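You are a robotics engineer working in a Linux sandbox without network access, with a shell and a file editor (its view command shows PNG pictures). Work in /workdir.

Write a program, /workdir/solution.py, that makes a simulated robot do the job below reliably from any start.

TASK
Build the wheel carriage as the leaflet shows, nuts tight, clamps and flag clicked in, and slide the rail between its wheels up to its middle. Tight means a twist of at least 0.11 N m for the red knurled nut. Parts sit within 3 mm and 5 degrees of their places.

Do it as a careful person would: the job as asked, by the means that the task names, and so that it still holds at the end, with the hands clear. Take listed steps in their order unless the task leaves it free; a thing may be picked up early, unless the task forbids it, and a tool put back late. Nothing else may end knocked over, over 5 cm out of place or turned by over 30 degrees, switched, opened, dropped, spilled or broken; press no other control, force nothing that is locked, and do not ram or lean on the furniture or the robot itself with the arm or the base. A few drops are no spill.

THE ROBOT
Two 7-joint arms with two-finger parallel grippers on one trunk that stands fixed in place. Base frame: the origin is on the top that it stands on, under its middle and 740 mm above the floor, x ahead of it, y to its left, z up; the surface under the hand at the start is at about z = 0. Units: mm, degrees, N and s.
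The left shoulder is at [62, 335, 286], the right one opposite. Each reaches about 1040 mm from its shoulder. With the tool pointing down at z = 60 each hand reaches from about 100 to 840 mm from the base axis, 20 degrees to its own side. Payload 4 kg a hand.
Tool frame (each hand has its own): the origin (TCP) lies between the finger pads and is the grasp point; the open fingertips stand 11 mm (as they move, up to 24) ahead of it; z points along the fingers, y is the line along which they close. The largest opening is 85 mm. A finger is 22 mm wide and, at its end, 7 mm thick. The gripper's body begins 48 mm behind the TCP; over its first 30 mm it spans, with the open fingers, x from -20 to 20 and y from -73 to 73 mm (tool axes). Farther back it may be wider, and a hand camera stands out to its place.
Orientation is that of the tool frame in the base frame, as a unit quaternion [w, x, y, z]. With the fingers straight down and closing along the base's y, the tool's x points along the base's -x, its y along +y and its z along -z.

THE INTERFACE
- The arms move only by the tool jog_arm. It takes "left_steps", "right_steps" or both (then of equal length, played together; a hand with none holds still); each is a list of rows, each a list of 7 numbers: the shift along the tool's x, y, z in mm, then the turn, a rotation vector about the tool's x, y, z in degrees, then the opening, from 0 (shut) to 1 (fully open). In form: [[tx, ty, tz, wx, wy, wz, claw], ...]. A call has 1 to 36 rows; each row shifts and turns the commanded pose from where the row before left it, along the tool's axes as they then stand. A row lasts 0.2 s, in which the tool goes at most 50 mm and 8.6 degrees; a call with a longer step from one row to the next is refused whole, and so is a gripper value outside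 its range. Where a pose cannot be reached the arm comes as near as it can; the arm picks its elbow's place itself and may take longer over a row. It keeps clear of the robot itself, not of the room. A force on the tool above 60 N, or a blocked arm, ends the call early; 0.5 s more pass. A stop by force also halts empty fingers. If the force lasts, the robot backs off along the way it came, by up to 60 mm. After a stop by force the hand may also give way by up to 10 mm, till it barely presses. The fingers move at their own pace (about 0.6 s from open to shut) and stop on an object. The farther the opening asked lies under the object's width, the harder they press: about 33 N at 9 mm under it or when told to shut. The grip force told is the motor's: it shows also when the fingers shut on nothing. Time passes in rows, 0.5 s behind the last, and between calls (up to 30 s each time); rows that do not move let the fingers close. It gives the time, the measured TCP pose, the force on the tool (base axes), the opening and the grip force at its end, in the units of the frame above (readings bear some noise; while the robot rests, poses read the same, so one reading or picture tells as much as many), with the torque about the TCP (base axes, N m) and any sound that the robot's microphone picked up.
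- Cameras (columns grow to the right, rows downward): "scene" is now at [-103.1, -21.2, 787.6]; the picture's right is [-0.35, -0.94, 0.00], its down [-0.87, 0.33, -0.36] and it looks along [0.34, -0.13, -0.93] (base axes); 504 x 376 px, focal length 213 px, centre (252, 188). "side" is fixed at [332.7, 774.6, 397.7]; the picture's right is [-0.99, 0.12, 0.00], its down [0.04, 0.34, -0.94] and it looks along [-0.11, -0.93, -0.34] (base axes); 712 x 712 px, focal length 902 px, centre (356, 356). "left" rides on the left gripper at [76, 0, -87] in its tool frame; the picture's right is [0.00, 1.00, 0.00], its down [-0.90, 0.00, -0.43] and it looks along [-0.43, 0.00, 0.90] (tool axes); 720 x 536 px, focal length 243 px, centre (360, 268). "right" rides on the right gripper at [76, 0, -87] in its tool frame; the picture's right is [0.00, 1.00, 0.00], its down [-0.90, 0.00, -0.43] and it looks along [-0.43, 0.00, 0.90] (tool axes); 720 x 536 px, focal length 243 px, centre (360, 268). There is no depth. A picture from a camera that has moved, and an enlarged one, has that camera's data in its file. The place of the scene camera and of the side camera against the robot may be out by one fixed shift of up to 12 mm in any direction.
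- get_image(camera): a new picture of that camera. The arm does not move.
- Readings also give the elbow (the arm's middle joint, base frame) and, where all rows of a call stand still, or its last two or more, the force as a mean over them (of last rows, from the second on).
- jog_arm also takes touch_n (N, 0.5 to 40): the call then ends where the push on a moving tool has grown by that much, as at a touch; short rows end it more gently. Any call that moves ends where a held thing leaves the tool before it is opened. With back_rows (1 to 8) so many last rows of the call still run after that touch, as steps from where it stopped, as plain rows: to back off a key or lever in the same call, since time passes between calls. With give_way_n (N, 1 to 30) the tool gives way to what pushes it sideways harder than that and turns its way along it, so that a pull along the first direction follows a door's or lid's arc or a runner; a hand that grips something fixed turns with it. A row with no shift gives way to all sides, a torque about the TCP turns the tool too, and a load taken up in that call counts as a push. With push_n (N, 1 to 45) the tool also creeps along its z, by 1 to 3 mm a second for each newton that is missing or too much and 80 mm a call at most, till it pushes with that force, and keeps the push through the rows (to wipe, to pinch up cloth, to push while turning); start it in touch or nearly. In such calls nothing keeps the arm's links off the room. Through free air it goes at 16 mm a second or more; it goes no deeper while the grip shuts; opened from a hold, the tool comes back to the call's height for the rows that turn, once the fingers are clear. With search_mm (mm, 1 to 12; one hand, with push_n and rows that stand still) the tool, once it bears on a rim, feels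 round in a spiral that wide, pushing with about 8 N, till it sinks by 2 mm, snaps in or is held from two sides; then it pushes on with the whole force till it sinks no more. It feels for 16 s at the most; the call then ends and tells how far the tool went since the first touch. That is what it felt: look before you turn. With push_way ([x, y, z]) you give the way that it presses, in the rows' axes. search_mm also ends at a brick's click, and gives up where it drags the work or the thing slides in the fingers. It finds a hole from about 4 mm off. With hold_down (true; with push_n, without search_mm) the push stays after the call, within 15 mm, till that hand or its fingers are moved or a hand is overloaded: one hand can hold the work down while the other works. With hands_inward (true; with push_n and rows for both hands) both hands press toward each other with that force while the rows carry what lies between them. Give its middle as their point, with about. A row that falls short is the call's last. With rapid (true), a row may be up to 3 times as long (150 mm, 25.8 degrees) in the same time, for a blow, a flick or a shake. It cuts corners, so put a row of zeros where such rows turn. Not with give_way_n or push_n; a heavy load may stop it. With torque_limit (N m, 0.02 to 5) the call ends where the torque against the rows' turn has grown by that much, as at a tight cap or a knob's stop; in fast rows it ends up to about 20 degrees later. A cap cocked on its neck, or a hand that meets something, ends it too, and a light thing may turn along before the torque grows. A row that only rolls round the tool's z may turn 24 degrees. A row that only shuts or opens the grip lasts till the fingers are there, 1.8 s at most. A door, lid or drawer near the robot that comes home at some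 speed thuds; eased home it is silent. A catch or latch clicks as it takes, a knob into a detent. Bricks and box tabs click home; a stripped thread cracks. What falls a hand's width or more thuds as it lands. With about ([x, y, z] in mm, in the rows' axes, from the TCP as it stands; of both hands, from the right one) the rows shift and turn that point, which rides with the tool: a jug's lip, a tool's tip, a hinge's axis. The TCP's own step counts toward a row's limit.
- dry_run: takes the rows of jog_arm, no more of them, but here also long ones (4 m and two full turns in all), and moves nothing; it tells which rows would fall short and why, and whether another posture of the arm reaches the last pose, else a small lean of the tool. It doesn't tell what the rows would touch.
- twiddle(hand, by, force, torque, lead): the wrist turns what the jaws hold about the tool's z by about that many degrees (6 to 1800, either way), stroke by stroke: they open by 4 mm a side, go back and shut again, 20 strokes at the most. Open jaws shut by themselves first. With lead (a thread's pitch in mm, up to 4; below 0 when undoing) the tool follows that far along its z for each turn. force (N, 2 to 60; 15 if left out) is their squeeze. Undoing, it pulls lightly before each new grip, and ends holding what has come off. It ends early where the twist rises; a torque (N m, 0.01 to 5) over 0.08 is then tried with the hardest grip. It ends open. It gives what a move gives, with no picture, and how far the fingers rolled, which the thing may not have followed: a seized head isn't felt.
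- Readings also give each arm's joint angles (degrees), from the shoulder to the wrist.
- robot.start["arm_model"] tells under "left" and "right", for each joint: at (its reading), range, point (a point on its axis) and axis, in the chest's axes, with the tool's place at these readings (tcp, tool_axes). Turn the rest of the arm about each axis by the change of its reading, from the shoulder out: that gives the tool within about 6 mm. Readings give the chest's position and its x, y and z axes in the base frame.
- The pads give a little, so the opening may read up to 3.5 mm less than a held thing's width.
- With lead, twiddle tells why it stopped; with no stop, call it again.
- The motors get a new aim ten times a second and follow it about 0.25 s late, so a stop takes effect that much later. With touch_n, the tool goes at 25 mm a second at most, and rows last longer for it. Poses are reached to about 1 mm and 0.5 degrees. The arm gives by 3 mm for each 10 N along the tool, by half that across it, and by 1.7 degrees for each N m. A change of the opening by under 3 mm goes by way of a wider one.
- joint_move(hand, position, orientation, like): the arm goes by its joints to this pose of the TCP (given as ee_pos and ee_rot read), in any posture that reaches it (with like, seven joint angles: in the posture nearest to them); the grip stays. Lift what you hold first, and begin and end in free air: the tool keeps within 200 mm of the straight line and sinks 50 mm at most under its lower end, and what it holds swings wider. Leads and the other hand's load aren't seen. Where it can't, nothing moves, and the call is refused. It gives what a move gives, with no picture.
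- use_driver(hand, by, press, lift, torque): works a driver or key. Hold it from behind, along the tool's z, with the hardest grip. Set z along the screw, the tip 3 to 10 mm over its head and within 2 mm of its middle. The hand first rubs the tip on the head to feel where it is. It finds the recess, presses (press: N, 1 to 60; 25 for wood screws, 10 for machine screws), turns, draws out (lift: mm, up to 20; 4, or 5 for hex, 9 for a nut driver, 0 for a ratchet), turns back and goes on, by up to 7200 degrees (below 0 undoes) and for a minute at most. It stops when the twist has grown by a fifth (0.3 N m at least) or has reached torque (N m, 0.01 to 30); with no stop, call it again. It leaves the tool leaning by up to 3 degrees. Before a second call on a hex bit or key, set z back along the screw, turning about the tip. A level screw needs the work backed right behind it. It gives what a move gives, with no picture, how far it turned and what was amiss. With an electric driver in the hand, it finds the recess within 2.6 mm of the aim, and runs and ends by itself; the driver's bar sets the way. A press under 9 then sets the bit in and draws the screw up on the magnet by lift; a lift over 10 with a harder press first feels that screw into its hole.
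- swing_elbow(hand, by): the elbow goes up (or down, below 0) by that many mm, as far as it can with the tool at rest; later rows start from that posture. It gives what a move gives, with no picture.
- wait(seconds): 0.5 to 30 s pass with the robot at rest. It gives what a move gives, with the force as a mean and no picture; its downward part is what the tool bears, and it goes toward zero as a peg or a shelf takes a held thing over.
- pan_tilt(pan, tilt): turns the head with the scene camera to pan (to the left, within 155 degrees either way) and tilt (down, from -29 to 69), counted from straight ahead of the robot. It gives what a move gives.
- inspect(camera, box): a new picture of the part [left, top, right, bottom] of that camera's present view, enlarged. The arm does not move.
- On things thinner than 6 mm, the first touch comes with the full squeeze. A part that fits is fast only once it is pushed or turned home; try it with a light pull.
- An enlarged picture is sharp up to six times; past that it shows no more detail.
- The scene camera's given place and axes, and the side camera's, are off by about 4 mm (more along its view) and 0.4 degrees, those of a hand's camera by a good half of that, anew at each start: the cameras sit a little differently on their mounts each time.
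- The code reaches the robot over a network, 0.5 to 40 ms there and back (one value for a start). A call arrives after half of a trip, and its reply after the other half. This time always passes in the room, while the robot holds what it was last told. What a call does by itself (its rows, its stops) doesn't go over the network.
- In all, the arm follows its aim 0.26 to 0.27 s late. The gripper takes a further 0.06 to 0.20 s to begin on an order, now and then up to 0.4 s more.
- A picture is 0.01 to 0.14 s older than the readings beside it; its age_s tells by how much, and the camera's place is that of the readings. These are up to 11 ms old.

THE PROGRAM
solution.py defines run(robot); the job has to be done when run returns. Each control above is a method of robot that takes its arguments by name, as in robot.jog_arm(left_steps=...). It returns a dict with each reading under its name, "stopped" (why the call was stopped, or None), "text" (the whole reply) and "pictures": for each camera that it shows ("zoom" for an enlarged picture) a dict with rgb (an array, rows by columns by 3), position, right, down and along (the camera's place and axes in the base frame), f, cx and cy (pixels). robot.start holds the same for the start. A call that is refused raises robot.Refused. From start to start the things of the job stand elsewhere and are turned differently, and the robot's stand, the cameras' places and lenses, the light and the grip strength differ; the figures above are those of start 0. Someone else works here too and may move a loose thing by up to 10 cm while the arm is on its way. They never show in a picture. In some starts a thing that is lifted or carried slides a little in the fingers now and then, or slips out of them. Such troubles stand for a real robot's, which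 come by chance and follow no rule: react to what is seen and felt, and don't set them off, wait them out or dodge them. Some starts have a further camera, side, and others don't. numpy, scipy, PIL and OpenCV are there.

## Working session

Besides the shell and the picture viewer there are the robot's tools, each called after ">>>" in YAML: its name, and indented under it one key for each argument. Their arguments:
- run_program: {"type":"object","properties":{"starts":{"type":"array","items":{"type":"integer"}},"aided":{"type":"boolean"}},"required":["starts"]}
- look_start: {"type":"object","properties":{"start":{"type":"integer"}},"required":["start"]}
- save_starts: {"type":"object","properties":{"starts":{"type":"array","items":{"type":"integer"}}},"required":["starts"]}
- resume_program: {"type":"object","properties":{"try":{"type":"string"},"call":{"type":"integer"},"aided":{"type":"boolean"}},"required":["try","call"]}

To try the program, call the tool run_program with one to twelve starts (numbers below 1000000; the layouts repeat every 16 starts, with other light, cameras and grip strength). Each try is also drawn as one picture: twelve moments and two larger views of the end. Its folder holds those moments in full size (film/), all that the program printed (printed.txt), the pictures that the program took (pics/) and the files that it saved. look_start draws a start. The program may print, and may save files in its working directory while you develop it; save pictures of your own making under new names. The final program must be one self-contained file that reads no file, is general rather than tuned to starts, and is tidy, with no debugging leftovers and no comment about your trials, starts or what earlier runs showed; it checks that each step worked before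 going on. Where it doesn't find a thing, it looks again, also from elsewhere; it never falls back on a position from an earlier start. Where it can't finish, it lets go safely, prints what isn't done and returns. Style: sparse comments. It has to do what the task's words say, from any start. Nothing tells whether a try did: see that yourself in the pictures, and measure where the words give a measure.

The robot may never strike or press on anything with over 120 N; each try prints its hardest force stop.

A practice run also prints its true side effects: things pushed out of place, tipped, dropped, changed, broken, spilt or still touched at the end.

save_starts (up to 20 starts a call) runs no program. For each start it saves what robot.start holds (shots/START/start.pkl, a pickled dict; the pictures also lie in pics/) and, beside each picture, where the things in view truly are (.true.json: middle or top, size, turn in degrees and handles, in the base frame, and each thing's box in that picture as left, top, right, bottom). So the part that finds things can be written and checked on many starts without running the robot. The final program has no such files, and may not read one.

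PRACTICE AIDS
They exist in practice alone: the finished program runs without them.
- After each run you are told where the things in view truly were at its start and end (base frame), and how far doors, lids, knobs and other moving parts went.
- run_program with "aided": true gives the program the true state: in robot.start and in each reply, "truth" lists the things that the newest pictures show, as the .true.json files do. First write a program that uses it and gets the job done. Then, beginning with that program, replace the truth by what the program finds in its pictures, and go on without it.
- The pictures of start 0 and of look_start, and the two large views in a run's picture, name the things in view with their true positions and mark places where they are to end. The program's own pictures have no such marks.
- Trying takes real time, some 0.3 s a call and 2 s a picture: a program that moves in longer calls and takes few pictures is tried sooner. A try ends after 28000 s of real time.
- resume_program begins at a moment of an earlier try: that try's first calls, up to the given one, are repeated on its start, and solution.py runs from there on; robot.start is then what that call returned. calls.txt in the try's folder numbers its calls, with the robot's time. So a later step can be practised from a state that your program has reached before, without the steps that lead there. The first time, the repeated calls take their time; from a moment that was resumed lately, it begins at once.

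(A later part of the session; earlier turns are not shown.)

```bash
cd /workdir && cat mk.sh && wc -l dev/p*.py && ls runs | tail -8
```

```text
#!/bin/bash
cd /workdir; cat dev/p[0-9]_*.py "$@" > solution.py; python3 -c "import ast;ast.parse(open('solution.py').read())"
   336 dev/p1_core.py
   248 dev/p2_arm.py
    93 dev/p3_room.py
   250 dev/p4_things.py
   252 dev/p5_cell.py
   371 dev/p6_handling.py
   429 dev/p7_build.py
  1979 total
035_start97
035_start99
036_start114
036_start115
036_start121
036_start124
037_start124
038_start124
```

```bash
cd /workdir && cat dev/p7_build.py
```

```text
# ---------------------------------------------------------------- the job

DECK, RAIL_LEVEL, NUT_LEVEL, THREAD_START = 46.0, 21.0, 52.0, 57.2
OVERHEAD = 88.0
RAIL_RUN = 152.0
POKES = [np.zeros(3)] * 2 + [radius * heading(a) for radius, first in ((1.2, 0), (2.3, 30)) for a in np.array([0, 180, 60, 240, 120, 300]) + first]


class Builder(Handler):
    """The leaflet's steps."""

    def __init__(self, robot):
        super().__init__(robot)
        self.jolted = False

    def prepare(self):
        self.find_workplace()
        for arm in self.arms:
            self.unfold(arm)
            self.park(arm)
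        for arm in sorted(self.arms, key=lambda arm: -norm(arm.shoulder - self.jig[:3, 3])):
            if arm.carriage is None:
                self.calibrate(arm)
        if not self.usable():
            raise Trouble("the jig cannot be measured")
        self.use(self.arm if self.arm.carriage is not None else self.usable()[0])
        self.survey()

    def covers(self):
        """The bodies that hide the top plate's edges or blend with them."""
        things = [thing for thing in self.mounted() if thing.kind in (NUT, CLAMP, FLAG, RAIL)]
        return [body for thing in things + [self.held] * bool(self.held) for body in thing.bodies]

    def measure_carriage(self, views, by_plate):
        """The carriage only rests in the jig and shifts a little, so it is measured before each part."""
        old = self.arm.carriage
        if by_plate:
            share, deck = refine(views, PLATE, raised(old, DECK), [1, 1, 0, 0, 0, 1.5], covers=self.covers())
            new = raised(deck, -DECK)
        else:
            x, share = fit_edges(views, [(bolt_shapes(self.tops), "light")], lambda x: old @ level(*x[:2], 0, x[2]),
                                 np.zeros(3), (1.5, 0.8, 0.5), lambda x: 0.4 * x / [1, 1, 1.5], self.held.bodies)
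            new = old @ level(*x[:2], 0, x[2])
        if share < 0.15 and not by_plate and not self.wanted[PLATE]:
            return self.measure_carriage(views, True)
        if share < 0.15:
            raise Trouble("the carriage is not in its place in the jig")
        if share > 0.35:
            for arm in self.arms:
                if arm.carriage is not None:
                    arm.carriage = arm.carriage @ inv(old) @ new

    def look_across(self):
        """Pictures of the carriage from both its sides."""
        arm, views = self.arm, []
        middle = moved(arm.carriage, [0, 0, 40])
        for side in (90, -90):
            if self.view_from(middle, 150, bearing(arm.carriage[:2, 0]) + side, 0, [arm]):
                views.append(arm.look(middle, 210))
        if len(views) < 2:
            raise Trouble("the carriage cannot be looked at")
        return views

    def see_deck(self, views):
        """The top plate's pose, however the carriage stands."""
        deck = raised(self.arm.carriage, DECK)
        starts = [T for view in views for _, T in match(view, PLATE, moved(deck, PLATE.middle), [DECK + 2], 35)]
        starts = [deck] + [T if T[:3, 0] @ deck[:3, 0] > 0 else T @ turn(z=180) for T in starts]
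        fits = [refine(views, PLATE, T, [6, 6, 4, 5, 5, 10], T, (6, 4, 2, 1, 0.5), [moved(T @ inv(deck), body) for body in self.covers()])
                for T in starts]
        return max(fits, key=lambda fit: fit[0])[1]

    def reseat(self):
        """After a jolt, looks whether the carriage still sits between the jig's guides. If not, sets it back by its top plate."""
        if not self.jolted or self.wanted[NUT] == NUT.count:
            return
        self.back_off()
        for arm in self.usable():
            arm.carriage = arm.home
        arm, hold = self.arm, downward([0, 0, tip_length(58) - 4], 0)
        for _ in range(4):
            views = self.look_across()
            seen, home = self.see_deck(views), raised(arm.home, DECK)
            off = inv(home) @ seen
            aside, turned = norm(off[:2, 3]), abs(bearing(off[:2, 0]))
            if off[2, 3] < 1.3 and aside < 2.5 and turned < 3:
                break
            lift = 5 if aside < 6 and turned < 10 else 16
            path = [raised(seen, 45), seen, raised(seen, lift - 2), raised(home, lift), raised(home, -3)]
            ways = self.ways([path, [T @ turn(z=180) for T in path]], hold, 76, self.surroundings(), 0)
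            best = self.take_best([way._replace(opening=76) for way in ways if way.arm is arm])
            if best is None or arm.line(best.poses[1], 5, 2, touch_n=5):
                raise Trouble("the carriage has left its place and cannot be reached")
            arm.grip(0)
            for T in best.poses[2:]:
                arm.follow(arm.steps(arm.aim, T, 1.5, 2), 1, touch_n=6 if T is best.poses[-1] else 15)
            arm.follow([arm.aim] * 3, push_n=8, search_mm=4)
            arm.grip(76)
            self.back_off()
        self.measure_carriage(views, True)
        self.jolted = False

    def bring(self, kind, seat, bolt=None):
        """Fetches a part and holds it above the carriage. Gives the one of its like seats that suits the hand."""
        def place_for(thing):
            seats = kind.copies(self.arm.carriage @ seat)
            return Place([[raised(T, OVERHEAD - seat[2, 3]), T] for T in seats], self.carriage_solids(thing, bolt), None)

        self.reseat()
        self.fetch(kind, place_for)
        return inv(self.arm.carriage) @ self.carry(place_for(self.held))

    def take_aim(self, seat):
        """From above and a little behind the seat, measures the carriage and how the part is held."""
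        arm, thing = self.arm, self.held
        above = raised(arm.carriage @ seat, OVERHEAD - seat[2, 3]) @ thing.hold
        back = unit(np.cross(above[:3, 1], UP)) * (50 if thing.kind.large else 0)
        arm.line(arm.within_reach(shift(*back) @ above), 12, 2)
        arm.settle()
        self.still_held()
        view = arm.look((thing.middle + moved(arm.carriage, [0, 0, 55])) / 2, 150 if thing.kind.large else 95)
        self.check_hold(view)
        thing.pose = view.tool @ inv(thing.hold)
        self.measure_carriage([view], thing.kind in (CLAMP, FLAG))

    def hover(self, pose):
        """Brings the held part exactly to a pose just below it. False if it touches something."""
        for _ in range(2):
            height = self.lower(pose, 4, 6)
            if not self.arm.reply["stopped"]:
                self.arm.settle()
            elif height > 1.5:
                return False
        self.arm.line(pose @ self.held.hold)
        return True

    def has_caught(self):
        """Draws the held part up a little. If the carriage comes along, the part is fast in it and is lowered again."""
        arm, deck = self.arm, raised(self.arm.carriage, DECK)
        arm.line(raised(arm.aim, 6), 2, 2)
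        self.still_held()
        if self.held.kind not in (NUT, CLAMP, FLAG):
            return False
        view = arm.look(deck[:3, 3], 110)
        _, seen = max((refine([view], PLATE, raised(deck, lift), [1, 1, 2, 2, 2, 1.5], covers=self.covers()) for lift in (0, 5, 10)),
                      key=lambda fit: fit[0])
        caught = moved(inv(seen), self.held.middle)[2] < moved(inv(deck), self.held.middle)[2] - 2.2
        if caught:
            self.jolted = True
            *aside, down = (deck - seen)[:3, 3]
            arm.line(shift(*aside) @ arm.aim, 1, 1, touch_n=4)
            self.lower(shift(*aside, down - 3) @ self.held.pose, 1, 4)
        return caught

    def feel_in(self, seat):
        """Lowers the held part above its seat, and round it, till it slips over the bolt's tip. None if it catches there."""
        for k, aside in enumerate(POKES):
            if k < 2:
                self.take_aim(seat)
            mouth = shift(*aside) @ raised(self.arm.carriage @ seat, BOLT_TIP - seat[2, 3])
            if self.hover(raised(mouth, 3)) and self.lower(raised(mouth, -6), 1.5, 6) < 2.5:
                return shift(*aside) @ self.arm.carriage @ seat
            if self.has_caught():
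                return None
        raise Trouble(f"the {self.held.kind.name} does not go in")

    def push_home(self, pose, slack):
        """Lowers a part on its bolt till it rests no more than slack above a pose."""
        for aside in POKES[1:5]:
            if self.lower(shift(*aside * 0.6) @ raised(pose, -3), 2 if self.held.kind is NUT else 4, 7) < 3 + slack:
                return
            self.arm.line(raised(self.arm.aim, 2))
        if self.lower(pose, 2, 7) > 7 and not self.has_caught():
            raise Trouble(f"the {self.held.kind.name} sticks on its bolt")

    def fell_into(self, seat):
        """Whether the part that has just slipped has dropped into a seat. If so, it is held again."""
        last = self.lost.pose
        pose = min(self.lost.kind.copies(self.arm.carriage @ seat), key=lambda T: norm(rotvec(inv(T) @ last)))
        return norm((pose - last)[:2, 3]) < 8 and norm(rotvec(inv(pose) @ last)) < 10 and self.regrip(pose)

    def build_in(self, seat, rise):
        thing = self.held
        self.let_go(rise)
        self.wanted[thing.kind] -= 1
        self.built.append(Thing(thing.kind, seat))

    def thread(self, kind, bolt=None):
        """Puts a ring on a bolt, or the plate on all three, and lowers it till it rests."""
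        seat = shift(*(BOLTS[bolt] if bolt is not None else (0, 0)), self.tops[bolt or 0])
        try:
            seat = self.bring(kind, seat, bolt)
            if (pose := self.feel_in(seat)) is not None:
                self.push_home(pose, 7 if kind is NUT else 2)
        except Slipped:
            if not self.fell_into(raised(seat, 5 * (kind is NUT))):
                raise
        if kind is NUT:
            self.build_in(at(seat, [*seat[:2, 3], THREAD_START]), 0)
        else:
            self.build_in(seat, 80 - seat[2, 3])
        for k in range(3) if bolt is None else [bolt]:
            self.tops[k] += kind.size[2]

    def straddle(self, nut, bolt):
        """Brings upright, open fingers round a nut. The strokes need an arm that is not folded up tightly."""
        def cramp(arm):
            return 8 * shortage(norm(arm.reach(arm.carriage @ nut.pose @ grasp)) - 250, 90)

        arm, grasp = self.arm, downward([0, 0, 3.5 + tip_length(18)], 0)
        near = norm(arm.aim[:3, 3] - (arm.carriage @ nut.pose @ grasp)[:3, 3]) < 8
        if cramp(arm) or not near or angle_between(arm.aim[:3, 2], -UP) > 3:
            self.back_off()
            paths = [[raised(T, 40), T] for T in NUT.copies(arm.carriage @ nut.pose)]
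            ways = self.ways(paths, grasp, 27, self.carriage_solids(None, bolt), 2.5)
            if not self.take_best([way._replace(price=way.price + cramp(way.arm), opening=27) for way in ways]):
                raise Trouble("the nut cannot be reached from above")
            arm = self.arm
            arm.line(arm.aim, still=2)
            arm.settle()
            self.measure_carriage([arm.look(moved(arm.carriage, [0, 0, 55]), 95)], True)
        arm.line(downward((arm.carriage @ nut.pose @ grasp)[:3, 3], bearing(arm.aim[:2, 0])), 4, 1, touch_n=6)

    def screw_on(self, bolt):
        """Puts a nut on a bolt and turns it down to the plate."""
        if self.tops[bolt] < BOLT_TIP:
            self.thread(NUT, bolt)
        nut = self.built[-1]
        self.reseat()
        self.straddle(nut, bolt)
        arm, pose = self.arm, self.arm.carriage @ nut.pose
        if presence(arm.look(pose[:3, 3], 60), NUT, pose) < 0.2:
            self.built.pop()
            self.wanted[NUT] += 1
            self.tops[bolt] = NUT_LEVEL
            raise Trouble("the nut did not stay on its bolt")
        self.tighten(nut, bolt)

    def tighten(self, nut, bolt):
        arm, tight = self.arm, False
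        while not tight and arm.pose[2, 3] > NUT_LEVEL + 1.2 + tip_length(18):
            reply = arm.note(self.robot.twiddle(hand=arm.side, by=1800, lead=0.8, torque=0.17))
            tight = "torque asked for" in (reply["stopped"] or "")
            if reply["stopped"] and not tight:
                break
        arm.lose_aim()
        arm.opening = 28
        arm.line(raised(arm.aim, 40), 10)
        arm.unwind()
        view = arm.look(moved(arm.carriage, [*BOLTS[bolt], 58]), 70)
        _, seen = refine([view], NUT, arm.carriage @ at(nut.pose, [*BOLTS[bolt], NUT_LEVEL + 1]), [0.5, 0.5, 5, 0, 0, 0])
        nut.pose = at(nut.pose, [*BOLTS[bolt], max(seen[2, 3], NUT_LEVEL)])
        if not tight or seen[2, 3] > NUT_LEVEL + 3.8:
            raise Trouble("the nut is not tight on the plate")

    def press_in(self, seat):
        """Feels the held part's peg into a slot till it snaps."""
        arm = self.arm
        for force in (12, 18, 25):
            self.take_aim(seat)
            mouth = raised(arm.carriage @ seat, 6)
            if not self.hover(raised(mouth, 3)):
                break
            arm.snapped = False
            self.lower(raised(mouth, -2), 1, 3)
            if not arm.snapped:
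                arm.follow([arm.aim] * 3, push_n=force, search_mm=4, push_way=(-arm.aim[2, :3]).tolist())
                arm.note(self.robot.wait(seconds=1))
            if arm.snapped or self.has_caught():
                return
            arm.line(raised(arm.aim, 10), 5)
        raise Trouble(f"the {self.held.kind.name} does not click in")

    def click_in(self, kind, slot):
        seat = shift(*slot, DECK)
        for arm in self.arms:
            arm.snapped = False
        try:
            seat = self.bring(kind, seat)
            self.press_in(seat)
        except Slipped:
            self.arm.note(self.robot.wait(seconds=1))
            if not (self.arm.snapped and self.fell_into(seat)):
                raise
        self.carriage_height = 78
        self.build_in(seat, 45)

    def check_rail(self):
        """Measures how the rail sits in the fingers. Its pitch is less plain to see, so a slight one is ignored."""
        view, rail = self.arm.picture(), self.held
        pose = view.tool @ inv(rail.hold)
        flat, pitched = (refine([view], RAIL, pose, [0, 1, free, 0, free, 1], pose, (4, 2.5, 1.2, 0.5))[1] for free in (0, 8))
        droop = moved(inv(pose) @ pitched, [100, 0, 0])[2]
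        rail.hold = inv(pitched if abs(droop) > 3.5 else flat) @ view.tool

    def rail_place(self, rail):
        """The ways in from either side. They run along the jig, for the carriage lines up in its guides when it is pressed."""
        seats = RAIL.copies(at(self.jig, self.arm.carriage[:3, 3] + (RAIL_LEVEL - 0.4) * UP))
        paths = [[T @ shift(-RAIL_RUN, 0, 30), T @ shift(-RAIL_RUN), T] for T in seats]
        body = np.c_[RAIL.skin, np.zeros(len(RAIL.skin))]
        paths = [path for path in paths if gaps(self.surroundings(rail), path, body).min() > 2]
        if not paths:
            raise Trouble("there is no room for the rail")
        return Place(paths, self.carriage_solids(rail), None)

    def guide_rail(self, seat):
        """Takes the held rail along its line, by stages, to a seat. False if it meets something."""
        for along in (-105, -50, -4, 0):
            goal = seat @ shift(along)
            self.lower(goal, 3, 7)
            if norm(self.held.pose[:3, 3] - goal[:3, 3]) > 8:
                return False
            self.arm.settle()
        return True

    def push_rail(self, home):
        """Slides the held rail in. It is let go pressed towards the pair of wheels, lest it drop out of one of them."""
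        arm = self.arm
        for aside in ((0, 0), (0, 1.5), (0, -1.5), (1.2, 0), (-1.2, 0), (0, 3), (0, -3), (0, 4.5)):
            self.check_rail()
            seat = home @ shift(0, *aside)
            self.hover(seat @ shift(-RAIL_RUN))
            if self.guide_rail(seat):
                across = arm.carriage[:3, 1]
                arm.line(at(turn(z=0.6 * (home[:3, 1] @ across)) @ arm.aim, arm.aim[:3, 3]))
                arm.line(shift(*4 * across) @ arm.aim, 1, 1, touch_n=3)
                return self.build_in(inv(arm.carriage) @ home, 45)
            arm.line(seat @ shift(-RAIL_RUN) @ self.held.hold, 6)
        raise Trouble("the rail does not go in between the wheels")

    def clear_rail(self):
        """Takes a rail that has slipped on its way in by its sunken end and draws it clear of the carriage."""
        pose = at(self.lost.pose, [*self.lost.pose[:2, 3], 5])
        along, across, _ = (inv(pose) @ self.arm.carriage)[:3, 3]
        if abs(across) < 10 and -10 < along < RAIL_RUN - 8 and self.lost.pose[2, 3] < 30 and self.regrip(pose):
            self.arm.line(pose @ shift(along - RAIL_RUN - 10) @ self.held.hold, 6)

    def see_rail(self):
        """The rail's pose, from pictures taken on both its sides."""
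        arm, views = self.arm, self.look_across()
        self.measure_carriage(views, True)
        u = np.arange(-140, 140, 0.2)
        lines = moved(arm.carriage, [[[x, v, RAIL_LEVEL + 19] for x in u] for v in range(-8, 9, 2)])
        blue = np.sort(sample(views[-1].likeness(RAIL), views[-1].project(lines)), 0)[-3] > 0.5
        if not blue.any() or abs(np.ptp(u[blue]) - RAIL.size[0]) > 10:
            raise Trouble("the rail is not to be seen in the carriage")
        middle = arm.carriage @ shift(u[blue][[0, -1]].mean(), 0, RAIL_LEVEL + 9)
        fits = [refine(views, RAIL, middle @ turn(y=pitch) @ shift(*-RAIL.middle), [6, 2, 3, 0, 5, 3], middle, (6, 4, 2.5, 1.2, 0.5),
                       [moved(arm.carriage, block(82, 60, 16, 52))]) for pitch in (-4, 0, 4)]
        return max(fits, key=lambda fit: fit[0])[1]

    def draw_rail(self, seen):
        """Takes the rail by one end and draws it out of the carriage. Gives its seat."""
        arm, hold = self.arm, downward([-64, 0, 2 + tip_length(20)], 0)
        place, paths = self.rail_place(None), []
        for _, out, home in place.paths:
            pose = min(RAIL.copies(seen), key=lambda T: norm(rotvec(inv(home) @ T)))
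            paths.append([raised(pose, 45), pose, out, home])
        best = self.take_best([way._replace(opening=34) for way in self.ways(paths, hold, 34, place.solids[:-1], 0) if way.arm is arm])
        if best is None or arm.line(best.poses[1], 5, 2, touch_n=4):
            raise Trouble("the rail's end cannot be reached")
        arm.settle()
        arm.line(best.poses[1])
        self.held, self.span, self.grasped = self.built.pop(), 20, arm.grip(0)
        self.held.hold, self.wanted[RAIL] = hold, 1
        arm.follow(arm.steps(arm.aim, best.poses[3], 1, 0.7) + arm.steps(best.poses[3], best.poses[2], 8))
        return best.part

    def fit_rail(self):
        """Slides the rail in, anew if need be, till it lies level with its middle between the wheels."""
        self.reseat()
        try:
            if self.wanted[RAIL]:
                self.fetch(RAIL, self.rail_place)
                self.push_rail(self.carry(self.rail_place(self.held)))
            for _ in range(3):
                seen = self.see_rail()
                off = inv(self.arm.carriage) @ seen
                along, _, height = moved(off, RAIL.middle) - RAIL.middle - RAIL_LEVEL * UP
                if abs(along) < 1.8 and -2.8 < height < 0.8 and norm(rotvec(off)) < 3:
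                    return
                self.push_rail(self.draw_rail(seen))
        except Slipped:
            self.clear_rail()
            raise
        raise Trouble("the rail does not stay level at its middle")

    def steps(self):
        bolts = ["the lone bolt", "the first bolt of the pair", "the second bolt of the pair"]
        steps = [("find the jig and the parts", self.prepare)]
        for kinds in ([HEX, SPACER, SPACER], [WHEEL] * 3, [SPACER] * 3):
            steps += [(f"put a {kind.name} on {bolts[k]}", self.thread, kind, k) for k, kind in enumerate(kinds)]
        steps.append(("put the top plate on", self.thread, PLATE))
        steps += [(f"screw a nut tight on {bolts[k]}", self.screw_on, k) for k in range(3)]
        steps.append(("click the sensor flag in", self.click_in, FLAG, FLAG_SLOT))
        steps += [("click a belt clamp in", self.click_in, CLAMP, slot) for slot in CLAMP_SLOTS]
        return steps + [("slide the rail in up to its middle", self.fit_rail)]

    def attempt(self, step, *arguments):
        """Tries a step till it has worked. Gives the last trouble if it does not."""
        last, patience = None, 18
        while patience > 0:
            try:
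                if last and self.jig is not None:
                    self.back_off()
                step(*arguments)
                return None
            except (Trouble, self.robot.Refused, ValueError, cv2.error) as trouble:
                last = trouble
                patience -= 1 if isinstance(trouble, Slipped) else 3
                self.jolted |= self.wanted[NUT] < NUT.count and not isinstance(trouble, Slipped)
        return last

    def withdraw(self):
        if self.jig is not None:
            self.attempt(self.back_off)
            self.attempt(self.park, self.arm)


def run(robot):
    builder = Builder(robot)
    steps = builder.steps()
    for k, (_, step, *arguments) in enumerate(steps):
        if trouble := builder.attempt(step, *arguments):
            print(f"Stopped: {trouble}. Not done:", "; ".join(name for name, *_ in steps[k:]) + ".")
            break
    builder.withdraw()
```

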